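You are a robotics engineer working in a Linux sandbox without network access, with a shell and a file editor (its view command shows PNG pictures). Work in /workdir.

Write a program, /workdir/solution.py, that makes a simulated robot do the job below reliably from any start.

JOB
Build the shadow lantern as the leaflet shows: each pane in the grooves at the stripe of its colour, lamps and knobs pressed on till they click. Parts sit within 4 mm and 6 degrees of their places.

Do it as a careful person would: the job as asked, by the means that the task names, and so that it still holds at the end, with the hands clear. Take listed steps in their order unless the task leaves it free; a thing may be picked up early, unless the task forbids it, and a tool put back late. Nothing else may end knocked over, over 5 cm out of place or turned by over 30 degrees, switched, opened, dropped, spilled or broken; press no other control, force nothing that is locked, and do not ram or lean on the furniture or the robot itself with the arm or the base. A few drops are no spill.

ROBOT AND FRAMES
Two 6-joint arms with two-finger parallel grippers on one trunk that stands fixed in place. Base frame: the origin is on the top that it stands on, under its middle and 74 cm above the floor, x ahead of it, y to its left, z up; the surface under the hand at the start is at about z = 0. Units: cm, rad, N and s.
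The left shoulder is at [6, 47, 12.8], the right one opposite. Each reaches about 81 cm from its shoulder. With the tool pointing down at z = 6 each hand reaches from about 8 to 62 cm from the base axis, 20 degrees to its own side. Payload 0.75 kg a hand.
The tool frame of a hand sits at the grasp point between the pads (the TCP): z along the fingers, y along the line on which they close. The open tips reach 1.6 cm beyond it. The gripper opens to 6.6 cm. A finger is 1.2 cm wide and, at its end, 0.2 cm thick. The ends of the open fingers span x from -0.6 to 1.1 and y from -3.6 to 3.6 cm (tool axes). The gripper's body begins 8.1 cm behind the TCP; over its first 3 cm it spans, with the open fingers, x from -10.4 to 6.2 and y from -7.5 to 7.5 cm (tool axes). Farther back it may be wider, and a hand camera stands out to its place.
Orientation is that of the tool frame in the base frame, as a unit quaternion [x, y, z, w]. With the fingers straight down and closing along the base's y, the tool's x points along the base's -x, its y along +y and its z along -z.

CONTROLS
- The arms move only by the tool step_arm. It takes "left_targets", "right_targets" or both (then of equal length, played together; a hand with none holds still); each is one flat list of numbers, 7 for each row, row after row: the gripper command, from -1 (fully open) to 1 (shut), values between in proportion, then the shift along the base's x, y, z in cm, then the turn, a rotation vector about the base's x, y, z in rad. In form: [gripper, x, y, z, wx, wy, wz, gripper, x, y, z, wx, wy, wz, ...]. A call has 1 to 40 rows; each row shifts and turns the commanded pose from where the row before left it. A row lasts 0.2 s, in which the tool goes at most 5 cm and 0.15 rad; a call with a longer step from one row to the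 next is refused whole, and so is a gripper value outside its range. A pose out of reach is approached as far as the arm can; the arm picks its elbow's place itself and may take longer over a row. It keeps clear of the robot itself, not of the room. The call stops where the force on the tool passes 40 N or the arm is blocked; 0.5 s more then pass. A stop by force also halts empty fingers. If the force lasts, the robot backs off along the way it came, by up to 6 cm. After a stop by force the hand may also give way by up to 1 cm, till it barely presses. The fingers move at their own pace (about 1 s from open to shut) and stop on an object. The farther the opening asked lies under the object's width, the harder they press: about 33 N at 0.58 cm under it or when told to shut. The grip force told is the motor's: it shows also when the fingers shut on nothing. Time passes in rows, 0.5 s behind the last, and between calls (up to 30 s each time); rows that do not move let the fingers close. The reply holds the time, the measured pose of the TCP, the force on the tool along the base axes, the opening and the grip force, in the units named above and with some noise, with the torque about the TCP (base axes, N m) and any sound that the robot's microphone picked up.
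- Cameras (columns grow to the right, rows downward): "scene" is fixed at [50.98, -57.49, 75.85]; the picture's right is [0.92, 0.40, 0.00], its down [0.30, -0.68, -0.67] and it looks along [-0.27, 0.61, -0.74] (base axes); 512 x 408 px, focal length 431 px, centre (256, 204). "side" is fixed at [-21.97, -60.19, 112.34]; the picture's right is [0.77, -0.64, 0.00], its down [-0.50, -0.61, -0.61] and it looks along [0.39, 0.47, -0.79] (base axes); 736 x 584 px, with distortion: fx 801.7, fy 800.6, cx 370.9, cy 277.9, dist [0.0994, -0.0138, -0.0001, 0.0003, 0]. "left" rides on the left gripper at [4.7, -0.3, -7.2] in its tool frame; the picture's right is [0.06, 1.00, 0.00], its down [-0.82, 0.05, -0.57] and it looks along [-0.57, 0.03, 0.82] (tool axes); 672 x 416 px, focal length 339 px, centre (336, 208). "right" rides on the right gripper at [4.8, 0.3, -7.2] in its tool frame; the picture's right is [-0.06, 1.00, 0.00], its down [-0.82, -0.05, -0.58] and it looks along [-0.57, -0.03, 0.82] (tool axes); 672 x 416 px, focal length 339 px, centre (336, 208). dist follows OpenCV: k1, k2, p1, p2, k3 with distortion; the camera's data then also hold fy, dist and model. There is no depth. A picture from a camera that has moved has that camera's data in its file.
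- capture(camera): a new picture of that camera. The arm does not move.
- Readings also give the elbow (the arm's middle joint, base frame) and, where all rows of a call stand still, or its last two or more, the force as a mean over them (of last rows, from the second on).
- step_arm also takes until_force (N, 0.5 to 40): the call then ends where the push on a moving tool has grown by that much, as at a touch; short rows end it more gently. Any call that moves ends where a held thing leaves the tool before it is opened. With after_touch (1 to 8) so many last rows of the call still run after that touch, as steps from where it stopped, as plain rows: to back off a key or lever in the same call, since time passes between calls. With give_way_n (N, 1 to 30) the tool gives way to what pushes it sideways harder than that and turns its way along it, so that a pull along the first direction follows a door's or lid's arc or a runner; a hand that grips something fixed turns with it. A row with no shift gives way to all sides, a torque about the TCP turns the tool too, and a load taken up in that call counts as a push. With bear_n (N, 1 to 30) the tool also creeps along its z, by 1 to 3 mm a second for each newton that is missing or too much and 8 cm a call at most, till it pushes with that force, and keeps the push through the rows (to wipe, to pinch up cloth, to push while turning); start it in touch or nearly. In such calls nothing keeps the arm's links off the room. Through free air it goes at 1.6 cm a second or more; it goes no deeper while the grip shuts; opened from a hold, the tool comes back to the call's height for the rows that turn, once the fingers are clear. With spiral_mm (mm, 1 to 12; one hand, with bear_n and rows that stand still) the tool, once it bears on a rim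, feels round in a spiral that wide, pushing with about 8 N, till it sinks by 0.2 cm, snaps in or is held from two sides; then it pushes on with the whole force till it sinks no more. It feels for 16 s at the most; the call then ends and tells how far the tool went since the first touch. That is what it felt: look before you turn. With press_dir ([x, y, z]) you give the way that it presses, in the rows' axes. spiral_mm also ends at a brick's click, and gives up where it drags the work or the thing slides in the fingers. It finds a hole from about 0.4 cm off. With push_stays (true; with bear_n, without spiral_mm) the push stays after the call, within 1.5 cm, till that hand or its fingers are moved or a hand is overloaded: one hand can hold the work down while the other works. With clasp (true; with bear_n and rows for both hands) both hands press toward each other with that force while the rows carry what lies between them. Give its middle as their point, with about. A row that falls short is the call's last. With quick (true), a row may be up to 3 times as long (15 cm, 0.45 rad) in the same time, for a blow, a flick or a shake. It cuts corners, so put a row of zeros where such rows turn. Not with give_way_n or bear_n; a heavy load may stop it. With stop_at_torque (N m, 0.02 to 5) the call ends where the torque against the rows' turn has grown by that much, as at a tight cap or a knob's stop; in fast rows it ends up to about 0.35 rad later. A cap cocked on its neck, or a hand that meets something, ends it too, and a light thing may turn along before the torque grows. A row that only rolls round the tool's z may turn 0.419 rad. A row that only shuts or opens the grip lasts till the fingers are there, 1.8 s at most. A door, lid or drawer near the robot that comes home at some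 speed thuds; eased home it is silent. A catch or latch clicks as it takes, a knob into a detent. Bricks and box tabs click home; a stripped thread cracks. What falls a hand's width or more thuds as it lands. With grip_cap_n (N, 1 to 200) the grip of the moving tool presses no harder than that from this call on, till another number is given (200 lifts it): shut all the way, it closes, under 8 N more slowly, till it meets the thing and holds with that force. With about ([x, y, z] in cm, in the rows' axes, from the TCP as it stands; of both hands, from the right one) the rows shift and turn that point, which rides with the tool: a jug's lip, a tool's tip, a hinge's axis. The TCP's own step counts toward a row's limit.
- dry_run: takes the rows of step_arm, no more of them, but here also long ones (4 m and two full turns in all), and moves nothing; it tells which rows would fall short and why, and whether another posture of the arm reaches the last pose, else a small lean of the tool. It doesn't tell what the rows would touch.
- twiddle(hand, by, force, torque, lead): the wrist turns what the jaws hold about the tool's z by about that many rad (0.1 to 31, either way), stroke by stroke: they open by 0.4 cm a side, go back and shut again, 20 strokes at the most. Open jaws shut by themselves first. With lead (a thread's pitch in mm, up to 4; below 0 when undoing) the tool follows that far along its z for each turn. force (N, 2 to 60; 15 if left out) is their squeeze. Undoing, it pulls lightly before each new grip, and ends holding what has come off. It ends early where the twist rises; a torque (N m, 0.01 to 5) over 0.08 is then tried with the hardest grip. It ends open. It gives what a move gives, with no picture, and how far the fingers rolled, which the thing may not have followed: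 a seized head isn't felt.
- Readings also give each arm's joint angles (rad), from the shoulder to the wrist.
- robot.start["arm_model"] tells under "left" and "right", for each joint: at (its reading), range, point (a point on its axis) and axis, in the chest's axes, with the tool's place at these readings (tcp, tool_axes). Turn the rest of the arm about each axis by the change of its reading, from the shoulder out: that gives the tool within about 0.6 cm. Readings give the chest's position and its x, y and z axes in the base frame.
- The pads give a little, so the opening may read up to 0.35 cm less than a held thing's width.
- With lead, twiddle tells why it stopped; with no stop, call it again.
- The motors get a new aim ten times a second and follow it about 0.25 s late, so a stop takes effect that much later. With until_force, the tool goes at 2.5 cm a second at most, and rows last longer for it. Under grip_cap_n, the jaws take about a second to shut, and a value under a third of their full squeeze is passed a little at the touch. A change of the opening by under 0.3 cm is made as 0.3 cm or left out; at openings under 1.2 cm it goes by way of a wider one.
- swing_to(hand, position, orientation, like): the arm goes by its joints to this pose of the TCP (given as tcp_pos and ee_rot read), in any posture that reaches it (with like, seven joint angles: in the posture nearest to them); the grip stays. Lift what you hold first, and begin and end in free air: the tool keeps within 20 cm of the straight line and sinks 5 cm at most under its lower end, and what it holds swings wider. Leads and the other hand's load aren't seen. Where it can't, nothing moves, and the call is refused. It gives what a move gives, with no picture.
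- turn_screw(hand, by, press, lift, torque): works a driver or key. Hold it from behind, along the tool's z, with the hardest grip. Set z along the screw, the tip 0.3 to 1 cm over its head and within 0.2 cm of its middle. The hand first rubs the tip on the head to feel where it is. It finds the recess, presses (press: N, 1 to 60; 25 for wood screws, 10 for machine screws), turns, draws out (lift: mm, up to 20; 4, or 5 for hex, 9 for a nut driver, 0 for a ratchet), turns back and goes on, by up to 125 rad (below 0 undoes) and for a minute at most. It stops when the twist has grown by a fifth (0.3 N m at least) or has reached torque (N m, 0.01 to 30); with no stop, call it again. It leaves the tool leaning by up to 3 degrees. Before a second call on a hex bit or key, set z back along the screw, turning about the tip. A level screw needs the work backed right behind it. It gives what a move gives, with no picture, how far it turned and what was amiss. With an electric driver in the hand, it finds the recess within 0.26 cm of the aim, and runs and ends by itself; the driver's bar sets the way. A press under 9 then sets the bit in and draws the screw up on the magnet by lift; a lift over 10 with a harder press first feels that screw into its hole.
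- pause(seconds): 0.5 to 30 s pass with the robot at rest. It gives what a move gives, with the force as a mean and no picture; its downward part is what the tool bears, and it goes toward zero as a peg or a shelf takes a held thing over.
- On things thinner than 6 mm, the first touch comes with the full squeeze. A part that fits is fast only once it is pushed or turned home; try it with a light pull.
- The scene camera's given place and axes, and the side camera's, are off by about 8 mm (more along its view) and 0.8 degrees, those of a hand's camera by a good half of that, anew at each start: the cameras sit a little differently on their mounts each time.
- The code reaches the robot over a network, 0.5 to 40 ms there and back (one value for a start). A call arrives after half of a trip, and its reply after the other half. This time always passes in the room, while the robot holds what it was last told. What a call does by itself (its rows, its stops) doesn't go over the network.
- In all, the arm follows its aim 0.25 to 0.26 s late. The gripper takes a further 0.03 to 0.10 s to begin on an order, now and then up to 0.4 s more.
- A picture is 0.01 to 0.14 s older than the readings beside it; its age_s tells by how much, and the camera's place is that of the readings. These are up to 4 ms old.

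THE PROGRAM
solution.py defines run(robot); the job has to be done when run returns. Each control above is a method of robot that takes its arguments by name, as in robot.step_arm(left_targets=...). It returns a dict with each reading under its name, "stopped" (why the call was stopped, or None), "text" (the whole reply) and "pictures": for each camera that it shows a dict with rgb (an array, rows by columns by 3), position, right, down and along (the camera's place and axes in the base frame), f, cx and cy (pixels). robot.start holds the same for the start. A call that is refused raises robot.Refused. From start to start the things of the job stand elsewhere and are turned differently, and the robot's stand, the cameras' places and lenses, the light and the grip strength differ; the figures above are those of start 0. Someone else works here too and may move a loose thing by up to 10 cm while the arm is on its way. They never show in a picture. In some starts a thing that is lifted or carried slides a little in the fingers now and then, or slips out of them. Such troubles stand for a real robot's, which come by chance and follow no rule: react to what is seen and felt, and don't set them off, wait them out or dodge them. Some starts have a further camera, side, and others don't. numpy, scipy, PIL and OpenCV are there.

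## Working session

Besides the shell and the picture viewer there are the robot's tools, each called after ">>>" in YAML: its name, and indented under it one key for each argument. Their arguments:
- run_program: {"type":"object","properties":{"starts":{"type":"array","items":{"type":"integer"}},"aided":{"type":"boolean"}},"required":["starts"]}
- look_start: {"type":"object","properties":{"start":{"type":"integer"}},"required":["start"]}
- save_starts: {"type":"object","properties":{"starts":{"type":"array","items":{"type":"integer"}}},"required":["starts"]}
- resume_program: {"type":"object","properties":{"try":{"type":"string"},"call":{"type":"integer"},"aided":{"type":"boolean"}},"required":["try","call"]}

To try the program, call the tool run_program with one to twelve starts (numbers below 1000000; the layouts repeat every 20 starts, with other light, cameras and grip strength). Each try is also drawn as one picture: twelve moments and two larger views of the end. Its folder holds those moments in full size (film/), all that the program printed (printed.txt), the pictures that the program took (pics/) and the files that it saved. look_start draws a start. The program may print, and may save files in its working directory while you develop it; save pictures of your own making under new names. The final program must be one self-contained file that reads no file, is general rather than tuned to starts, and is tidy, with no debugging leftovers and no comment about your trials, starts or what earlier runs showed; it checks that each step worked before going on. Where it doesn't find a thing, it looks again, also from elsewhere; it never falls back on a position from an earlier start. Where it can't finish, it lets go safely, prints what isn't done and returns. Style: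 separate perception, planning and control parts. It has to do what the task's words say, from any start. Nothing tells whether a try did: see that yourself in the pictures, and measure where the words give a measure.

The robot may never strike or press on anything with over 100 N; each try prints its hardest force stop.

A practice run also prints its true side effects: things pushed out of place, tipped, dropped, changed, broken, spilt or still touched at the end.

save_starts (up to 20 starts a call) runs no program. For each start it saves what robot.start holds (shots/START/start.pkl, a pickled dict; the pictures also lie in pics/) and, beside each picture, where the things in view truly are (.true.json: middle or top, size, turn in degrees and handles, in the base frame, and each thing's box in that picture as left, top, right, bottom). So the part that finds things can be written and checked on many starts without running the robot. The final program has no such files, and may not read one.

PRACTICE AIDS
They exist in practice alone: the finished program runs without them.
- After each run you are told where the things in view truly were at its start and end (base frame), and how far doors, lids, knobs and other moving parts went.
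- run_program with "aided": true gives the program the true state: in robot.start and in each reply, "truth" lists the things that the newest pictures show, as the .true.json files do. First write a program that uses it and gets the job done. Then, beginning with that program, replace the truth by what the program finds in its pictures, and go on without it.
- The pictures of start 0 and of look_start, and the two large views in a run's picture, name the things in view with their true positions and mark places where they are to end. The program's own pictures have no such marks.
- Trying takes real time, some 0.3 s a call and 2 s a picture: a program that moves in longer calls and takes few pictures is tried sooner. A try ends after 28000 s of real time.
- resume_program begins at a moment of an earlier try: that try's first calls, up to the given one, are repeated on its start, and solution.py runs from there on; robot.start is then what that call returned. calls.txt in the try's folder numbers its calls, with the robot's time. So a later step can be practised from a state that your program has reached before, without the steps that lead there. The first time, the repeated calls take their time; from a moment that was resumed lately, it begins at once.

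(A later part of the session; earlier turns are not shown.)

```bash
cd /workdir; cat $(ls -d runs/* | tail -1)/out.txt | sed 's/np.float64//g' | head -150
```

```text
lamp 1 4
  before grasp 0.88 53 [ 17.856 -23.475   1.807]
  grasp error [-0.013  0.098 -0.068 -0.004 -0.002  0.002]
  gap 1.24 error [-0.047  0.098 -0.073 -0.004 -0.004  0.002]
  look right [[0.77, 29.0], [0.97, 255.0]] doubt 0.076 grip [ 0.072 -0.002  0.013 -0.     0.036  0.   ] off [-0.078  0.06   0.223  0.009  0.039  0.   ]
  look left [[0.92, 24.0], [0.9, 514.0]] doubt 0.043 grip [-0.018 -0.018  0.182 -0.001  0.06   0.   ] off [-0.12   0.014  0.184  0.008  0.063  0.   ]
   14 ([([32.8, -4.7, 6.0], [4.6, 7.4], 0)], array([32.77, -4.59,  5.81]))
      settle [1 0 1 0 1 1] [-3.9 -1.   0.  -1.9  1.1  0. ] -> [-0.9 -1.3  0.  -1.3  0.6  0. ]
      settle [0 0 1 0 1 1] [-0.9 -1.3  0.  -1.3  0.6  0. ] -> [ 0.  -0.5  0.  -0.9  0.3  0. ]
      settle [0 0 0 0 0 1] [ 0.  -0.5  0.  -0.9  0.3  0. ] -> [ 0.  -0.2  0.  -0.8  0.3  0. ]
      settle [0 0 0 0 0 1] [ 0.  -0.2  0.  -0.8  0.3  0. ] -> [-0.2 -0.2  0.  -0.8  0.3  0. ]
      settle [0 0 0 0 0 1] [-0.2 -0.2  0.  -0.8  0.3  0. ] -> [ 0.5 -0.5  0.  -0.9  0.1  0. ]
      settle [0 0 0 1 0 0] [ 0.5 -0.5  0.  -0.9  0.1  0. ] -> [ 0.7  0.1  0.  -0.8  0.2  0. ]
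      settle [0 0 0 0 0 1] [ 0.7  0.1  0.  -0.8  0.2  0. ] -> [ 0.8  0.1  0.  -0.8  0.2  0. ]
      settle [0 0 1 1 1 0] [ 0.8  0.1  0.  -0.8  0.2  0. ] -> [ 0.4 -0.3  0.  -0.6  0.1  0. ]
      settle [0 0 0 0 0 1] [ 0.4 -0.3  0.  -0.6  0.1  0. ] -> [ 0.4 -0.4  0.  -0.5  0.1  0. ]
      settle [0 0 0 1 0 1] [ 0.4 -0.4  0.  -0.5  0.1  0. ] -> [-0.  -0.2  0.  -0.5  0.2  0. ]
    probe [2.5 0. ] before [-0.041 -0.167 -0.516  0.224  0.   ] after [ 0.1    0.055 -0.489  0.18   0.   ] depth 0.14 F [-0.1 -1.2  1. ]
      settle [0 0 0 1 0 1] [ 2.  -1.7  0.  -0.5  0.2  0. ] -> [ 0.2 -0.3  0.  -0.4  0.5  0. ]
      settle [0 0 0 0 0 1] [ 0.2 -0.3  0.  -0.4  0.5  0. ] -> [ 0.3 -1.2  0.  -0.5  0.5  0. ]
      settle [0 0 0 1 1 1] [ 0.3 -1.2  0.  -0.5  0.5  0. ] -> [-0.2 -1.   0.  -0.5  0.5  0. ]
      settle [0 0 0 1 1 1] [-0.2 -1.   0.  -0.5  0.5  0. ] -> [ 0.6  0.3  0.  -0.4  0.4  0. ]
      settle [0 0 1 0 0 1] [ 0.6  0.3  0.  -0.4  0.4  0. ] -> [ 0.4 -0.5  0.  -0.5  0.4  0. ]
      settle [0 0 0 1 0 1] [ 0.4 -0.5  0.  -0.5  0.4  0. ] -> [-1.  -1.   0.  -0.4  0.5  0. ]
      settle [0 0 0 0 1 1] [-1.  -1.   0.  -0.4  0.5  0. ] -> [ 1.1  0.1  0.  -0.3  0.2  0. ]
      settle [0 0 1 1 0 1] [ 1.1  0.1  0.  -0.3  0.2  0. ] -> [-1.1 -1.7  0.  -0.3  0.4  0. ]
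      settle [0 0 0 0 1 0] [-1.1 -1.7  0.  -0.3  0.4  0. ] -> [ 0.5  0.5  0.  -0.   0.1  0. ]
      settle [0 0 1 0 0 0] [ 0.5  0.5  0.  -0.   0.1  0. ] -> [-0.3 -1.3  0.  -0.1  0.1  0. ]
    probe [0.  1.6] before [-0.327 -1.283 -0.14   0.129  0.   ] after [ 0.756 -1.593 -0.152  0.041  0.   ] depth -0.30 F [-0.7 -0.8  0.1]
      settle [0 0 0 1 0 1] [ 1.3 -0.4  0.  -0.2  0.1  0. ] -> [-0.2  0.5  0.  -0.1  0.2  0. ]
      settle [0 0 0 0 0 1] [-0.2  0.5  0.  -0.1  0.2  0. ] -> [-0.4 -0.6  0.  -0.3  0.2  0. ]
      settle [0 0 1 0 0 1] [-0.4 -0.6  0.  -0.3  0.2  0. ] -> [-1.  -1.7  0.  -0.4  0.2  0. ]
      settle [0 0 0 0 1 1] [-1.  -1.7  0.  -0.4  0.2  0. ] -> [ 0.1 -0.7  0.  -0.2  0.1  0. ]
      settle [0 0 0 0 0 1] [ 0.1 -0.7  0.  -0.2  0.1  0. ] -> [ 0.1 -0.5  0.  -0.2  0.1  0. ]
      settle [0 0 0 0 0 1] [ 0.1 -0.5  0.  -0.2  0.1  0. ] -> [ 0.5 -0.9  0.  -0.4  0.1  0. ]
      settle [0 0 0 1 0 1] [ 0.5 -0.9  0.  -0.4  0.1  0. ] -> [-0.5 -0.9  0.  -0.4  0.2  0. ]
      settle [0 0 0 0 1 1] [-0.5 -0.9  0.  -0.4  0.2  0. ] -> [-0.1 -0.2  0.  -0.4  0.2  0. ]
      settle [0 0 0 0 0 1] [-0.1 -0.2  0.  -0.4  0.2  0. ] -> [-0.6 -0.3  0.  -0.4  0.3  0. ]
      settle [0 0 0 0 1 1] [-0.6 -0.3  0.  -0.4  0.3  0. ] -> [-0.2  0.8  0.  -0.3  0.1  0. ]
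    probe [-1.  0.] before [-0.219  0.806 -0.337  0.147  0.   ] after [-0.118  0.825 -0.338  0.167  0.   ] depth -0.10 F [-1.  -2.4  0.1]
      settle [1 0 0 0 0 0] [-1.4  0.4  0.  -0.4  0.1  0. ] -> [-2.1  1.   0.  -0.5  0.1  0. ]
      settle [1 0 0 0 0 0] [-2.1  1.   0.  -0.5  0.1  0. ] -> [ 0.6 -0.7  0.  -0.6  0.1  0. ]
      settle [0 0 0 1 0 1] [ 0.6 -0.7  0.  -0.6  0.1  0. ] -> [ 0.4  0.2  0.  -0.4  0.3  0. ]
      settle [0 0 0 0 0 1] [ 0.4  0.2  0.  -0.4  0.3  0. ] -> [ 0.4  0.4  0.  -0.4  0.3  0. ]
      settle [0 0 1 0 0 1] [ 0.4  0.4  0.  -0.4  0.3  0. ] -> [ 0.7  0.3  0.  -0.4  0.4  0. ]
      settle [0 0 1 0 0 1] [ 0.7  0.3  0.  -0.4  0.4  0. ] -> [ 1.5 -0.8  0.  -0.5  0.4  0. ]
      settle [0 0 0 1 0 1] [ 1.5 -0.8  0.  -0.5  0.4  0. ] -> [ 0.5 -0.7  0.  -0.6  0.5  0. ]
      settle [0 0 0 1 0 1] [ 0.5 -0.7  0.  -0.6  0.5  0. ] -> [ 0.7 -1.3  0.  -0.7  0.5  0. ]
      settle [0 0 1 1 1 1] [ 0.7 -1.3  0.  -0.7  0.5  0. ] -> [-0.6 -0.8  0.  -0.4  0.6  0. ]
      settle [0 0 0 0 1 1] [-0.6 -0.8  0.  -0.4  0.6  0. ] -> [ 1.   0.3  0.  -0.3  0.5  0. ]
    probe [0 0] before [ 1.021  0.336 -0.268  0.474  0.   ] after [ 2.875  0.455 -0.211  0.398  0.   ] depth 0.19 F [-2.3 -3.2  1.1]
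      settle [1 0 1 0 0 1] [ 3.7  0.9  0.  -0.2  0.4  0. ] -> [ 0.4 -1.6  0.  -0.4  0.4  0. ]
      settle [0 0 0 1 1 1] [ 0.4 -1.6  0.  -0.4  0.4  0. ] -> [-0.2  1.   0.  -0.1  0.5  0. ]
      settle [0 0 1 1 0 1] [-0.2  1.   0.  -0.1  0.5  0. ] -> [ 0.5  0.4  0.  -0.3  0.4  0. ]
      settle [0 0 1 0 0 1] [ 0.5  0.4  0.  -0.3  0.4  0. ] -> [ 0.5 -1.1  0.  -0.4  0.4  0. ]
      settle [0 0 0 1 1 1] [ 0.5 -1.1  0.  -0.4  0.4  0. ] -> [ 0.1  0.3  0.  -0.3  0.4  0. ]
      settle [0 0 0 0 0 1] [ 0.1  0.3  0.  -0.3  0.4  0. ] -> [-0.3  0.1  0.  -0.3  0.4  0. ]
      settle [0 0 0 0 0 1] [-0.3  0.1  0.  -0.3  0.4  0. ] -> [-0.9 -0.6  0.  -0.4  0.4  0. ]
      settle [0 0 0 0 1 1] [-0.9 -0.6  0.  -0.4  0.4  0. ] -> [ 0.3  1.2  0.  -0.3  0.2  0. ]
      settle [0 0 1 0 0 1] [ 0.3  1.2  0.  -0.3  0.2  0. ] -> [-1.4 -0.6  0.  -0.4  0.3  0. ]
      settle [0 0 0 1 1 0] [-1.4 -0.6  0.  -0.4  0.3  0. ] -> [-0.   1.1  0.  -0.2  0.1  0. ]
    probe [0 0] before [-0.007  1.095 -0.217  0.138  0.   ] after [ 0.306  0.358 -0.307  0.125  0.   ] depth -0.15 F [-0.6 -1.6  0.5]
      settle [0 0 0 0 1 0] [-0.5 -0.7  0.  -0.5  0.2  0. ] -> [-0.3 -1.1  0.  -0.6  0.2  0. ]
      settle [0 0 0 0 1 1] [-0.3 -1.1  0.  -0.6  0.2  0. ] -> [ 0.2 -0.   0.  -0.5  0.2  0. ]
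      settle [0 0 0 0 0 1] [ 0.2 -0.   0.  -0.5  0.2  0. ] -> [ 0.3 -0.4  0.  -0.6  0.2  0. ]
      settle [0 0 0 0 0 1] [ 0.3 -0.4  0.  -0.6  0.2  0. ] -> [ 0.5 -0.5  0.  -0.6  0.3  0. ]
      settle [0 0 0 1 0 1] [ 0.5 -0.5  0.  -0.6  0.3  0. ] -> [ 0.4 -0.2  0.  -0.6  0.3  0. ]
      settle [0 0 0 0 0 1] [ 0.4 -0.2  0.  -0.6  0.3  0. ] -> [-0.4 -0.   0.  -0.6  0.5  0. ]
      settle [0 0 0 0 0 1] [-0.4 -0.   0.  -0.6  0.5  0. ] -> [ 0.1 -0.1  0.  -0.7  0.4  0. ]
      settle [0 0 0 0 0 1] [ 0.1 -0.1  0.  -0.7  0.4  0. ] -> [ 0.8 -0.1  0.  -0.7  0.2  0. ]
      settle [0 0 0 1 0 1] [ 0.8 -0.1  0.  -0.7  0.2  0. ] -> [-0.2  0.8  0.  -0.6  0.4  0. ]
      settle [0 0 1 0 1 1] [-0.2  0.8  0.  -0.6  0.4  0. ] -> [ 0.4  0.2  0.  -0.4  0.1  0. ]
    probe [0 0] before [ 0.446  0.169 -0.412  0.094  0.   ] after [ 0.612  0.459 -0.438  0.128  0.   ] depth 0.15 F [-1.5 -2.3  0.4]
  down 86 depth 0.17 [-1.2 -3.  10.8] []
  push 5 depth 0.17 [0.1 2.  0.9] [ 0.14  -0.088 -0.169 -0.005 -0.014  0.002] []
  push 10 depth 0.18 [3.2 5.6 5.8] [ 0.052 -0.077 -0.184 -0.013 -0.009  0.013] []
  push 15 depth 0.39 [3.8 7.8 8.6] [-0.196 -0.097 -0.39  -0.02   0.     0.027] []
  push 20 depth 0.77 [4.3 8.1 8.9] [-0.567 -0.058 -0.772 -0.03   0.019  0.038] []
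  push 25 depth 0.78 [ 5.4 11.3 17.8] [-0.587 -0.082 -0.781 -0.046  0.022  0.046] []
  check dict_values([((0.7049911722857901), 47), ((0.81706090259552), 500)]) [ 0.02   0.027  0.136 -0.004  0.001  0.   ] ([([32.8, -4.8, 4.3], [2.9, 5.7], 0)], array([32.75, -4.59,  4.14]))
lamp 97 266
  before grasp 0.89 54 [ 17.891 -18.825   1.79 ]
  grasp error [-0.071 -0.072 -0.059 -0.002 -0.001 -0.001]
  gap 1.24 error [-0.031 -0.029 -0.055 -0.003  0.003 -0.003]
  look right [[0.77, 31.0], [0.92, 289.0]] doubt 0.077 grip [ 0.142  0.013  0.026 -0.002  0.066  0.   ] off [-0.084  0.127  0.204 -0.002  0.072  0.   ]
  look left [[0.96, 25.0], [0.9, 458.0]] doubt 0.029 grip [ 0.046  0.001  0.221 -0.002  0.09   0.   ] off [-0.038  0.082  0.158 -0.004  0.096  0.   ]
   110 ([([29.4, -4.1, 5.9], [4.4, 7.3], 3)], array([29.32, -3.89,  5.73]))
      settle [1 0 1 1 1 1] [-1.2  0.5  0.  -1.9  2.3  0. ] -> [ 0.6  2.   0.  -1.3  1.2  0. ]
      settle [0 0 1 1 1 0] [ 0.6  2.   0.  -1.3  1.2  0. ] -> [ 2.8  0.2  0.  -0.7  0.8  0. ]
      settle [1 0 1 0 1 0] [ 2.8  0.2  0.  -0.7  0.8  0. ] -> [ 2.1  0.7  0.  -0.4  0.6  0. ]
      settle [1 0 1 0 0 0] [ 2.1  0.7  0.  -0.4  0.6  0. ] -> [ 1.9 -0.3  0.  -0.4  0.5  0. ]
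      settle [0 0 0 1 0 1] [ 1.9 -0.3  0.  -0.4  0.5  0. ] -> [ 1.8 -0.5  0.  -0.3  0.7  0. ]
      settle [1 0 0 0 0 1] [ 1.8 -0.5  0.  -0.3  0.7  0. ] -> [ 1.4 -0.9  0.  -0.4  0.7  0. ]
      settle [1 0 0 0 0 0] [ 1.4 -0.9  0.  -0.4  0.7  0. ] -> [ 1.3 -0.9  0.  -0.4  0.7  0. ]
      settle [1 0 0 0 0 0] [ 1.3 -0.9  0.  -0.4  0.7  0. ] -> [ 1.2 -0.8  0.  -0.4  0.7  0. ]
      settle [1 0 0 0 0 0] [ 1.2 -0.8  0.  -0.4  0.7  0. ] -> [ 1.1 -0.7  0.  -0.4  0.7  0. ]
      settle [1 0 0 0 0 0] [ 1.1 -0.7  0.  -0.4  0.7  0. ] -> [ 1.  -0.6  0.  -0.5  0.7  0. ]
    probe [2.5 0. ] before [ 0.993 -0.551 -0.461  0.693  0.   ] after [-0.742 -0.859 -0.574  0.695  0.   ] depth 0.83 F [ 2.   1.9 -2.8]
      settle [0 0 0 1 1 1] [-2.7 -0.7  0.  -0.6  0.8  0. ] -> [-3.7  2.2  0.  -0.5  0.4  0. ]
      settle [1 0 0 0 0 0] [-3.7  2.2  0.  -0.5  0.4  0. ] -> [-5.3  2.1  0.  -0.6  0.5  0. ]
      settle [1 0 0 0 1 1] [-5.3  2.1  0.  -0.6  0.5  0. ] -> [-2.2 -0.3  0.  -0.7  0.6  0. ]
      settle [0 0 0 1 1 1] [-2.2 -0.3  0.  -0.7  0.6  0. ] -> [ 0.3  0.4  0.  -0.5  0.3  0. ]
      settle [0 0 0 0 0 1] [ 0.3  0.4  0.  -0.5  0.3  0. ] -> [-0.3  0.5  0.  -0.6  0.4  0. ]
      settle [0 0 0 0 0 1] [-0.3  0.5  0.  -0.6  0.4  0. ] -> [-0.3 -1.   0.  -0.8  0.4  0. ]
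      settle [0 0 0 0 1 1] [-0.3 -1.   0.  -0.8  0.4  0. ] -> [-0.  -0.3  0.  -0.6  0.3  0. ]
      settle [0 0 0 0 0 1] [-0.  -0.3  0.  -0.6  0.3  0. ] -> [-0.4 -1.   0.  -0.7  0.4  0. ]
      settle [0 0 0 0 1 1] [-0.4 -1.   0.  -0.7  0.4  0. ] -> [ 0.2  1.   0.  -0.4  0.4  0. ]
      settle [0 0 1 0 0 1] [ 0.2  1.   0.  -0.4  0.4  0. ] -> [-1.1 -1.2  0.  -0.5  0.4  0. ]
    probe [0.  1.6] before [-1.09  -1.23  -0.472  0.38   0.   ] after [-0.667 -0.381 -0.359  0.354  0.   ] depth -0.11 F [0.7 0.9 2. ]
      settle [0 0 1 1 0 1] [-0.1  1.7  0.  -0.4  0.4  0. ] -> [-0.6 -0.2  0.  -0.5  0.3  0. ]
      settle [0 0 0 1 0 1] [-0.6 -0.2  0.  -0.5  0.3  0. ] -> [-0.9  0.2  0.  -0.4  0.4  0. ]
      settle [0 0 0 1 0 1] [-0.9  0.2  0.  -0.4  0.4  0. ] -> [ 0.9 -0.8  0.  -0.5  0.2  0. ]
      settle [0 0 0 1 0 1] [ 0.9 -0.8  0.  -0.5  0.2  0. ] -> [-0.2  0.6  0.  -0.3  0.4  0. ]
      settle [0 0 0 0 0 1] [-0.2  0.6  0.  -0.3  0.4  0. ] -> [-0.4  0.7  0.  -0.3  0.4  0. ]
      settle [0 0 0 1 0 1] [-0.4  0.7  0.  -0.3  0.4  0. ] -> [-0.7  0.8  0.  -0.4  0.4  0. ]
      settle [0 0 0 1 0 1] [-0.7  0.8  0.  -0.4  0.4  0. ] -> [-0.1  0.2  0.  -0.5  0.3  0. ]
      settle [0 0 0 0 0 1] [-0.1  0.2  0.  -0.5  0.3  0. ] -> [ 0.2  0.2  0.  -0.5  0.3  0. ]
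      settle [0 0 0 0 0 1] [ 0.2  0.2  0.  -0.5  0.3  0. ] -> [ 0.3  0.4  0.  -0.5  0.2  0. ]
      settle [0 0 0 0 0 1] [ 0.3  0.4  0.  -0.5  0.2  0. ] -> [ 0.1  0.3  0.  -0.5  0.2  0. ]
    probe [-1.  0.] before [ 0.094  0.251 -0.524  0.249  0.   ] after [ 0.444 -0.084 -0.544  0.279  0.   ] depth 0.10 F [-1.5 -1.9  0.3]
      settle [0 0 0 1 0 1] [-0.7  0.1  0.  -0.5  0.2  0. ] -> [ 0.9 -0.1  0.  -0.5  0.1  0. ]
      settle [0 0 0 1 0 1] [ 0.9 -0.1  0.  -0.5  0.1  0. ] -> [ 0.8  0.2  0.  -0.4  0.1  0. ]
      settle [0 0 1 0 1 1] [ 0.8  0.2  0.  -0.4  0.1  0. ] -> [ 0.5  0.7  0.  -0.1  0.1  0. ]
      settle [0 0 1 0 0 1] [ 0.5  0.7  0.  -0.1  0.1  0. ] -> [-1.2 -2.2  0.  -0.3  0.2  0. ]
      settle [0 0 1 0 0 0] [-1.2 -2.2  0.  -0.3  0.2  0. ] -> [-1.1 -1.2  0.  -0.3  0.2  0. ]
      settle [0 0 0 1 1 1] [-1.1 -1.2  0.  -0.3  0.2  0. ] -> [-1.1 -0.1  0.  -0.3  0.1  0. ]
      settle [0 0 0 1 0 1] [-1.1 -0.1  0.  -0.3  0.1  0. ] -> [-0.1  1.   0.  -0.1 -0.1  0. ]
      settle [0 0 1 1 0 1] [-0.1  1.   0.  -0.1 -0.1  0. ] -> [-0.3 -0.3  0.  -0.2 -0.2  0. ]
      settle [0 0 0 0 0 1] [-0.3 -0.3  0.  -0.2 -0.2  0. ] -> [-0.9  0.2  0.  -0.2 -0.1  0. ]
      settle [0 0 0 1 0 1] [-0.9  0.2  0.  -0.2 -0.1  0. ] -> [ 0.4  0.4  0.  -0.1 -0.3  0. ]
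    probe [0 0] before [ 0.432  0.43  -0.105 -0.27   0.   ] after [ 0.41   1.367 -0.006 -0.295  0.   ] depth 0.17 F [-1.8 -3.   0.5]
      settle [0 0 1 1 0 1] [-0.   2.3  0.   0.  -0.2  0. ] -> [-0.5  0.2  0.  -0.1 -0.3  0. ]
      settle [0 0 0 1 0 1] [-0.5  0.2  0.  -0.1 -0.3  0. ] -> [-1.1  0.4  0.  -0.1 -0.2  0. ]
      settle [0 0 0 1 0 1] [-1.1  0.4  0.  -0.1 -0.2  0. ] -> [ 0.2  0.4  0.  -0.1 -0.4  0. ]
      settle [0 0 0 0 0 1] [ 0.2  0.4  0.  -0.1 -0.4  0. ] -> [ 0.3  1.6  0.  -0.2 -0.3  0. ]
      settle [0 0 0 0 1 1] [ 0.3  1.6  0.  -0.2 -0.3  0. ] -> [ 0.2  0.7  0.  -0.3 -0.2  0. ]
      settle [0 0 1 0 0 1] [ 0.2  0.7  0.  -0.3 -0.2  0. ] -> [-0.4 -0.1  0.  -0.3 -0.2  0. ]
      settle [0 0 0 0 0 1] [-0.4 -0.1  0.  -0.3 -0.2  0. ] -> [-0.5  1.1  0.  -0.2 -0.1  0. ]
      settle [0 0 1 1 0 1] [-0.5  1.1  0.  -0.2 -0.1  0. ] -> [ 0.4  0.8  0.  -0.2 -0.2  0. ]
      settle [0 0 1 0 0 1] [ 0.4  0.8  0.  -0.2 -0.2  0. ] -> [-0.8  0.7  0.  -0.2 -0.1  0. ]
      settle [0 0 0 1 0 0] [-0.8  0.7  0.  -0.2 -0.1  0. ] -> [ 0.1  0.6  0.  -0.2 -0.2  0. ]
    probe [0 0] before [ 0.115  0.639 -0.167 -0.192  0.   ] after [ 0.244  1.413 -0.052 -0.207  0.   ] depth 0.03 F [-1.3 -2.   0.6]
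      settle [0 0 1 1 0 1] [ 0.1  3.3  0.   0.1 -0.2  0. ] -> [ 0.1 -0.   0.  -0.1 -0.2  0. ]
    probe [0 0] before [ 0.109 -0.019 -0.119 -0.244  0.   ] after [ 0.17   0.458 -0.081 -0.261  0.   ] depth 0.18 F [-0.2 -2.5  0.7]
  down 174 depth 0.94 [0.4 0.3 1.6] []
  push 5 depth 1.08 [2.1 4.6 0.9] [-0.056  0.003 -1.079  0.014  0.001 -0.008] []
  push 10 depth 1.13 [4.8 5.5 4.5] [-0.143 -0.048 -1.131  0.018  0.006 -0.014] []
  push 15 depth 1.14 [6.1 8.1 9.5] [-0.149 -0.061 -1.136  0.03   0.014 -0.027] []
  push 20 depth 1.14 [ 7.2 10.5 13.7] [-0.173 -0.064 -1.138  0.041  0.02  -0.042] []
  push 25 depth 1.14 [ 9.6 13.2 16.8] [-0.192 -0.068 -1.142  0.054  0.025 -0.056] []
```

```bash
cd /workdir; ls; ls src dev runs; wc -l src/*.py dev/*.py
```

```text
dev
mont.py
old
pics
runs
shots
solution.py
src
start0
summ.py
v
zoom.py
dev:
E.pkl
a1.py
a2.py
a4.py
a5.py
a6.py
build.py
c1.pkl
c1.py
c2.py
c3.py
c4.py
c5.py
c6.py
calls.py
e1.py
e2.py
e3.py
e4.py
hand.py
harness.py
k1.py
k2.py
kin.py
m1.pkl
m1.py
m2.py
m_base.py
m_finger.py
meas.py
t1.py
t2.py
t3.py
t4.py
t5.py
t6.py
util.py
x_exp.py
x_hand.py
x_show.py
x_survey.py
xlib.py

runs:
002_start16
003_start0
004_start16
005_start4
006_start11
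006_start2
006_start7
007_start0
007_start11
007_start7
008_start0
009_start0
009_start17
009_start3
010_start0
011_start0
012_start0
013_start0

src:
a_geometry.py
b_shapes.py
c_parts.py
d_fitting.py
e_kit.py
f_arm.py
g_scene.py
h_planning.py
i_drive.py
j_survey.py
k_builder.py
   151 src/a_geometry.py
   125 src/b_shapes.py
   126 src/c_parts.py
   339 src/d_fitting.py
    91 src/e_kit.py
   117 src/f_arm.py
   141 src/g_scene.py
   214 src/h_planning.py
   114 src/i_drive.py
    90 src/j_survey.py
    91 src/k_builder.py
    16 dev/a1.py
    21 dev/a2.py
    13 dev/a4.py
    25 dev/a5.py
    11 dev/a6.py
     4 dev/build.py
    27 dev/c1.py
    13 dev/c2.py
     9 dev/c3.py
    53 dev/c4.py
    23 dev/c5.py
     8 dev/c6.py
     8 dev/calls.py
    30 dev/e1.py
    46 dev/e2.py
    25 dev/e3.py
    29 dev/e4.py
    11 dev/hand.py
    31 dev/harness.py
    18 dev/k1.py
    15 dev/k2.py
    27 dev/kin.py
    24 dev/m1.py
    14 dev/m2.py
    26 dev/m_base.py
    60 dev/m_finger.py
   101 dev/meas.py
    14 dev/t1.py
     8 dev/t2.py
    32 dev/t3.py
    17 dev/t4.py
     7 dev/t5.py
     6 dev/t6.py
    45 dev/util.py
    28 dev/x_exp.py
    15 dev/x_hand.py
    26 dev/x_show.py
    10 dev/x_survey.py
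    49 dev/xlib.py
  2544 total
```

```bash
cd /workdir; cat src/a_geometry.py src/b_shapes.py src/c_parts.py
```

```text
import copy
import heapq
import itertools
from dataclasses import dataclass, replace
from functools import lru_cache

import cv2
import numpy as np
from scipy.optimize import least_squares
from scipy.spatial import ConvexHull
from scipy.spatial.transform import Rotation

# ======================================================================================
# Geometry: rigid transforms are 4 x 4 matrices; lengths are in cm, angles in rad
# ======================================================================================

DEG = np.pi / 180
UP = np.array([0.0, 0.0, 1.0])


def rot(vector):
    return cv2.Rodrigues(np.asarray(vector, float))[0]


def rot_z(angle):
    c, s = np.cos(angle), np.sin(angle)
    return np.array([[c, -s, 0], [s, c, 0], [0, 0, 1]])


def rot_y(angle):
    c, s = np.cos(angle), np.sin(angle)
    return np.array([[c, 0, s], [0, 1, 0], [-s, 0, c]])


def rotvec(R):
    return Rotation.from_matrix(R).as_rotvec()


def rigid(R=None, p=(0, 0, 0)):
    T = np.eye(4)
    T[:3, :3] = np.eye(3) if R is None else R
    T[:3, 3] = p
    return T


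def upright(x=0.0, y=0.0, z=0.0, yaw=0.0):
    return rigid(rot_z(yaw), (x, y, z))


def inverse(T):
    return rigid(T[:3, :3].T, -T[:3, :3].T @ T[:3, 3])


def apply(T, points):
    return np.asarray(points, float) @ T[:3, :3].T + T[:3, 3]


def nudged(T, twist):
    """T shifted and turned in its own axes."""
    return T @ rigid(rot(twist[3:]), twist[:3])


def twist_between(A, B):
    """The twist that takes A to B, in A's axes."""
    D = inverse(A) @ B
    return np.r_[D[:3, 3], rotvec(D[:3, :3])]


def shifted(T, shift):
    """T shifted in its parent's axes."""
    return rigid(None, shift) @ T


def yaw_of(T):
    return np.arctan2(T[1, 0] - T[0, 1], T[0, 0] + T[1, 1])


def lean_of(T):
    return np.arccos(np.clip(T[2, 2], -1, 1))


def wrapped(angle, period=2 * np.pi):
    return (angle + period / 2) % period - period / 2


def unit(v):
    v = np.asarray(v, float)
    return v / (np.linalg.norm(v, axis=-1, keepdims=True) + 1e-12)


def heading(azimuth):
    return np.array([np.cos(azimuth), np.sin(azimuth), 0.0])


def adjoint(T):
    """Turns a twist in T's own axes into the same motion in its parent's."""
    R, (x, y, z) = T[:3, :3], T[:3, 3]
    return np.block([[R, np.array([[0, -z, y], [z, 0, -x], [-y, x, 0]]) @ R], [np.zeros((3, 3)), R]])


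class Solid:
    """The convex hull of up to 24 points."""

    def __init__(self, points):
        hull = ConvexHull(np.array(points, float))
        self.corners = hull.points[hull.vertices]
        self.planes = hull.equations[np.unique(hull.equations.round(5), axis=0, return_index=True)[1]]
        on = np.abs(self.corners @ self.planes[:, :3].T + self.planes[:, 3]) < 1e-4
        ends = np.argwhere(np.triu(on.astype(int) @ on.T >= 2, 1))
        edges = self.corners[ends[:, 0]] - self.corners[ends[:, 1]]
        self.edges = self._distinct(edges[np.argsort(-np.linalg.norm(edges, axis=1))], 5)
        self.normals = self._distinct(self.planes[:, :3], 9)

    @staticmethod
    def _distinct(ways, count):
        ways = unit(ways)
        return np.resize(ways[~np.triu(np.abs(ways @ ways.T) > 0.999, 1).any(0)], (count, 3))


class Hull:
    """Several solids, stacked for distance queries."""

    def __init__(self, corners, normals, edges):
        self.corners, self.normals, self.edges = corners, normals, edges
        self.low, self.high = corners.min(1), corners.max(1)

    @classmethod
    def of(cls, solids):
        return cls(np.array([np.resize(s.corners, (24, 3)) for s in solids]),
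                   np.array([s.normals for s in solids]), np.array([s.edges for s in solids]))

    @classmethod
    def joined(cls, hulls):
        return cls(*(np.concatenate([getattr(h, name) for h in hulls]) for name in ("corners", "normals", "edges")))

    def at(self, T):
        return Hull(apply(T, self.corners), self.normals @ T[:3, :3].T, self.edges @ T[:3, :3].T)

    def distance(self, other, limit):
        """The gap to another hull by separating axes; gaps over the limit read as the limit."""
        apart = np.maximum(self.low[:, None] - other.high, other.low - self.high[:, None])
        i, j = np.nonzero(apart.max(2) < limit)
        if not len(i):
            return limit
        skew = np.cross(self.edges[i][:, :, None], other.edges[j][:, None]).reshape(len(i), -1, 3)
        axes = np.concatenate([self.normals[i], other.normals[j], unit(skew + 1e-9)], 1).transpose(0, 2, 1)
        a, b = self.corners[i] @ axes, other.corners[j] @ axes
        gaps = np.maximum(a.min(1) - b.max(1), b.min(1) - a.max(1)).max(1)
        return min(limit, np.maximum(gaps, np.linalg.norm(apart[i, j].clip(0), axis=1) - 9 * (gaps < 0)).min())




# ======================================================================================
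# Perception 1: shapes, as sampled edges and convex solids
# ======================================================================================

# How the inner side of an edge differs from the outer one, as weights on log R, G, B.
ANY, BRIGHT, DARK, RED, YELLOW, WARM = range(6)
CONTRASTS = np.array([[0, 0, 0], [1.4, 0.9, 0], [-1.4, -0.9, 0], [3, -3, 0], [1, 2, -3], [3, 0, -3]], np.float32)
EDGE_STEP = 0.2


class Shape:
    """Edges that show in pictures, and convex solids that hide what lies behind them."""

    def __init__(self, glossy=False):
        self.glossy = glossy
        self.rows, self.cones, self.solids = [], [], []

    def _edge(self, at, along, inward, face_a, face_b, kind, length):
        columns = [np.broadcast_to(np.asarray(c, float), np.shape(at)) for c in (at, along, inward, face_a, face_b)]
        self.rows.append(np.c_[np.hstack(columns), np.full(len(at), kind), np.full(len(at), length / len(at))])

    def line(self, a, b, face_a, face_b, kind, inward=None, step=EDGE_STEP):
        """An edge between two faces, seen where it is an outline; with one face, a marking."""
        a, b = np.array(a, float), np.array(b, float)
        length = np.linalg.norm(b - a)
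        count = max(2, round(length / step))
        trim = min(0.1 / length, 0.2)
        at = a + np.linspace(trim, 1 - trim, count)[:, None] * (b - a)
        inward = -np.add(face_a, face_b) if inward is None else inward
        self._edge(at, unit(b - a), inward, face_a, face_b, kind, length)

    def patch(self, corners, face, kind, step=EDGE_STEP):
        corners = np.array(corners, float)
        for a, b in zip(corners, np.roll(corners, -1, 0)):
            self.line(a, b, face, face, kind, corners.mean(0) - (a + b) / 2, step)

    def flat_patch(self, x, y, z, half_x, half_y, kind):
        self.patch([(x + i * half_x, y + j * half_y, z) for i, j in ((1, 1), (-1, 1), (-1, -1), (1, -1))], UP, kind)

    def ring(self, x, y, z, radius, face_a, face_b, kind):
        """A level circle; its faces are given as (outward, upward) normals."""
        count = int(np.clip(round(radius * 6) * 6, 18, 90))
        angle = np.arange(count) * 2 * np.pi / count
        out = np.c_[np.cos(angle), np.sin(angle), 0 * angle]
        a, b = (face[0] * out + face[1] * UP for face in (face_a, face_b))
        inward = -out if np.allclose(face_a, face_b) else -(a + b)
        self._edge((x, y, z) + radius * out, np.cross(UP, out), inward, a, b, kind, 2 * np.pi * radius)

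    def spot(self, x, y, z, radius, kind):
        self.ring(x, y, z, radius, (0, 1), (0, 1), kind)

    def solid(self, points):
        self.solids.append(Solid(points))

    def box(self, low, high, kind=None, opaque=True, step=EDGE_STEP):
        ends = np.array([low, high], float)
        if opaque:
            self.solid(list(itertools.product(*ends.T)))
        if kind is None:
            return
        for axis, i, j in itertools.product(range(3), (0, 1), (0, 1)):
            u, v = (axis + 1) % 3, (axis + 2) % 3
            a = ends[0].copy()
            a[u], a[v] = ends[i, u], ends[j, v]
            b = a.copy()
            b[axis] = ends[1, axis]
            self.line(a, b, np.eye(3)[u] * (2 * i - 1), np.eye(3)[v] * (2 * j - 1), kind, step=step)

    def turned(self, profile, kind, x=0.0, y=0.0, opaque=True):
        """A convex body of revolution with flat ends; the profile lists (radius, z) upward."""
        profile = np.array(profile, float)
        slopes = np.diff(profile, axis=0)
        faces = [(0, -1), *unit(np.c_[slopes[:, 1], -slopes[:, 0]]), (0, 1)]
        if kind is not None:
            for (radius, z), below, above in zip(profile, faces, faces[1:]):
                self.ring(x, y, z, radius, below, above, kind)
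            self.cones += [(x, y, a, b, face, kind) for a, b, face in zip(profile, profile[1:], faces[1:])]
        if opaque:
            around = [1.04 * heading(k * np.pi / 4) for k in range(8)]
            self.solid([(x, y, z) + radius * way for radius, z in profile for way in around])

    def done(self):
        self.rows = np.vstack(self.rows) if self.rows else np.zeros((0, 17))
        self.corners = np.vstack([solid.corners for solid in self.solids])
        self.hull = Hull.of(self.solids)
        return self

    @classmethod
    def joined(cls, placed, red_as):
        """One shape made of others, each shifted to its place."""
        whole = cls()
        for shape, T in placed:
            rows = shape.rows.copy()
            rows[:, :3] += T[:3, 3]
            rows[rows[:, 15] == RED, 15] = red_as
            whole.rows.append(rows)
            whole.cones += [(x + T[0, 3], y + T[1, 3], a + (0, T[2, 3]), b + (0, T[2, 3]), *rest)
                            for x, y, a, b, *rest in shape.cones]
            whole.solids += [Solid(apply(T, solid.corners)) for solid in shape.solids]
        return whole.done()

    def outline(self, eye):
        """Rows of (point, tangent, inward, kind, length) and whether each faces the eye."""
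        rows = self.rows
        sight = unit(eye - rows[:, :3])
        a, b = (rows[:, 9:12] * sight).sum(1), (rows[:, 12:15] * sight).sum(1)
        marking = (rows[:, 9:12] == rows[:, 12:15]).all(1)
        grazing = 0.2 if self.glossy else 0.03
        parts = [rows[:, [0, 1, 2, 3, 4, 5, 6, 7, 8, 15, 16]]]
        shown = [np.where(marking, a > 0.12, (np.minimum(a, b) < 0) & (np.maximum(a, b) > grazing))]
        for x, y, low, high, face, kind in self.cones:
            to_eye = eye - (x, y, low[1])
            cosine = (face[0] * low[0] - face[1] * to_eye[2]) / (face[0] * np.hypot(*to_eye[:2]) + 1e-9)
            length = np.linalg.norm(high - low)
            count = max(2, round(length / EDGE_STEP))
            radius, z = (low + ((np.arange(count) + 0.5) / count)[:, None] * (high - low)).T
            for side in (1, -1):
                out = heading(np.arctan2(to_eye[1], to_eye[0]) + side * np.arccos(np.clip(cosine, -1, 1)))
                at = (x, y, 0) + np.outer(radius, out) + np.outer(z, UP)
                rest = np.r_[unit(at[-1] - at[0]), -out, kind, length / count]
                parts.append(np.c_[at, np.tile(rest, (count, 1))])
                shown.append(np.full(count, abs(cosine) < 0.95))
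        return np.vstack(parts), np.concatenate(shown)


# ======================================================================================
# Perception 2: the kit and the gripper
# ======================================================================================

D = dict(k0=0.6, kz0=0.62, kz1=1.02, kz2=1.55, k3=0.58, kz3=2.08, kz4=2.45, h=2.220, s0=5.600, s1=6.760, sl=3.650, c=4.910, w=0.920, px=1.760, bz=2.600, br=0.730, pz=3.800, pr=0.250, pt=0.200, hr=0.600, lr=0.710, lz=1.100, lb=0.690, lz2=2.450, lr3=0.450, lz3=2.750, wr=2.750, wh=1.000, wb=0.700, wo=0.270, whh=1.000, dr=2.910, dh=6.400, db=0.800, dt=7.000, do=0.280, d1=0.400, d2=5.800, sr=0.600, sz=10.600, sp=0.200, st=12.800, ow=0.877, oz=12.680, og=0.225, op=0.300, opz=14.520, ot=14.850, otr=0.100, aw=4.310, ah=10.620, at=0.145, ai=3.600, a1=0.700, a2=10.000, fw=6.060, fi=3.900, fh=0.780, fr=0.355, fc=4.900, kr=0.755, kz=0.450, kb=0.850, kc=1.200, rx=9.000, ry=5.400, rz=2.600, qx=1.610, qy=9.770, qz=2.400, bw=1.390, bh=2.450, tx0=-15.000, tx1=15.000, ty0=-12.500, ty1=12.500, tz=1.200)


def base_shape(D=D):
    shape = Shape(glossy=True)
    h = D["h"]
    shape.box((-7, -7, 0), (7, 7, h), DARK, step=0.3)
    for s in (1, -1):
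        shape.flat_patch(s * (D["s0"] + D["s1"]) / 2, 0, h, (D["s1"] - D["s0"]) / 2, D["sl"], YELLOW)
        shape.flat_patch(0, s * (D["s0"] + D["s1"]) / 2, h, D["sl"], (D["s1"] - D["s0"]) / 2, RED)
        for t in (1, -1):
            shape.flat_patch(s * D["c"], t * D["c"], h, D["w"], D["w"], DARK)
        shape.turned([(D["br"], h), (D["br"], D["bz"])], BRIGHT, s * D["px"])
        shape.turned([(D["pr"], D["bz"]), (D["pr"], D["pz"])], None, s * D["px"])
    shape.spot(0, 0, h, D["hr"], DARK)
    return shape.done()


def lamp_shape(D=D):
    shape = Shape()
    shape.turned([(D["lr"], 0), (D["lr"], D["lz"])], ANY)
    shape.turned([(D["lb"], D["lz"]), (D["lb"], D["lz2"]), (D["lr3"], D["lz3"])], BRIGHT)
    return shape.done()


def wheel_shape(D=D):
    shape = Shape()
    shape.turned([(D["wr"], 0), (D["wr"], D["wh"])], YELLOW)
    shape.spot(0, 0, D["wh"], D["wb"], ANY)
    shape.spot(0, 0, D["wh"], D["wo"], DARK)
    return shape.done()


def drum_shape(D=D):
    shape = Shape()
    shape.turned([(D["dr"], 0), (D["dr"], D["dh"])], BRIGHT)
    shape.turned([(D["db"], D["dh"]), (D["db"], D["dt"])], ANY)
    shape.spot(0, 0, D["dt"], D["do"], DARK)
    return shape.done()


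def spindle_shape(D=D):
    shape = Shape()
    shape.turned([(D["sr"] - 0.12, 0), (D["sr"], 0.12), (D["sr"], D["sz"])], ANY)
    shape.turned([(D["sp"], D["sz"]), (D["sp"], D["st"])], ANY)
    return shape.done()


def post_shape(D=D):
    shape = Shape(glossy=True)
    w = D["ow"]
    shape.box((-w, -w, 0), (w, w, D["oz"]), RED)
    for k, side in itertools.product(range(4), (1, -1)):
        out, across = heading(k * np.pi / 2), side * heading((k + 1) * np.pi / 2)
        foot = w * out + D["og"] * across
        shape.line(foot + 1.9 * UP, foot + D["oz"] * UP, out - 0.0 * across, out - 0.0 * across, BRIGHT, across, 0.4)
    shape.turned([(D["op"], D["oz"]), (D["op"], D["opz"]), (D["otr"], D["ot"])], ANY)
    return shape.done()


def pane_shape(kind, D=D):
    shape = Shape()
    shape.box((-D["at"], -D["aw"], 0), (D["at"], D["aw"], D["ah"]), kind)
    return shape.done()


def frame_shape(D=D):
    shape = Shape(glossy=True)
    w, i, h = D["fw"], D["fi"], D["fh"]
    shape.box((-w, -w, 0), (w, w, h), RED, opaque=False)
    for k in range(4):
        R = rot_z(k * np.pi / 2)
        out = R[:, 0]
        shape.solid([R @ p for p in itertools.product((i, w), (-w, w), (0, h))])
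        shape.line(R @ (i, -i, h), R @ (i, i, h), UP, -out, RED)
        shape.line(R @ (i, -i, 0), R @ (i, i, 0), -UP, -out, RED)
        shape.spot(*R @ (D["fc"], D["fc"], h), D["fr"], DARK)
    return shape.done()


def knob_shape(D=D):
    shape = Shape()
    shape.turned([(D["kr"], 0), (D["kr"], D["kz"])], YELLOW)
    shape.turned([(D["k0"], D["kz0"]), (D["kb"], D["kz1"]), (D["kb"], D["kz2"]), (D["k3"], D["kz3"]), (0.1, D["kz4"])], YELLOW, opaque=False)
    shape.turned([(0.78, 0.7), (0.78, 1.8), (0.2, 2.45)], None)
    return shape.done()


def block_shape(x, y, z):
    shape = Shape()
    shape.box((-x, -y, 0), (x, y, z), ANY, step=0.4)
    return shape.done()


def finger_shape(side):
    """A finger in the tool's frame, with its tip's inner face at y = 0."""
    shape = Shape()
    flip = np.array([1, side, 1])
    near, far = np.array([0.92, 0, 1.7]) * flip, np.array([-0.06, 0, 1.7]) * flip
    facing = unit((1, 0, -1.5))
    shape.line(near, far, facing, facing, DARK, -UP + side * np.array([0, 1, 0]), 0.1)
    shape.line(far, (-1.79, 0.476, -2.9) * flip, facing, facing, DARK, (0, side, 0))
    shape.line((0.92, 0.181, 1.7) * flip, (1.444, 1.31, -0.9) * flip, facing, facing, DARK, (0, -side, -1))
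    shape.solid(np.array([(0.92, 0, 1.7), (-0.06, 0, 1.7), (0.92, 0.18, 1.7), (-0.06, 0.18, 1.7),
                          (2.12, 0.6, -4.2), (2.12, 2.8, -4.2), (-2.28, 0.6, -4.2), (-2.28, 2.8, -4.2)]) * flip)
    shape.box(*np.sort(np.array([(-2.4, 0.2, -7.4), (2.4, 2.9, -3.9)]) * flip, 0))
    return shape.done()


def boxes_shape(*boxes):
    shape = Shape()
    for low, high in boxes:
        shape.box(low, high)
    return shape.done()


FINGERS = {side: finger_shape(side) for side in (1, -1)}
PALM = boxes_shape(((-2.2, -7.6, -10), (2.2, 7.6, -7.0)), ((-2.8, -2.9, -22.5), (3.2, 2.9, -10)),
                   ((2, -1.7, -9.8), (6.3, 1.7, -6.6)), ((-10.6, -2.6, -14.5), (-2.8, 2.6, -9.3)))
FOREARM = boxes_shape(((-2.8, -3.2, -33), (2.8, 3.2, 2)))
```

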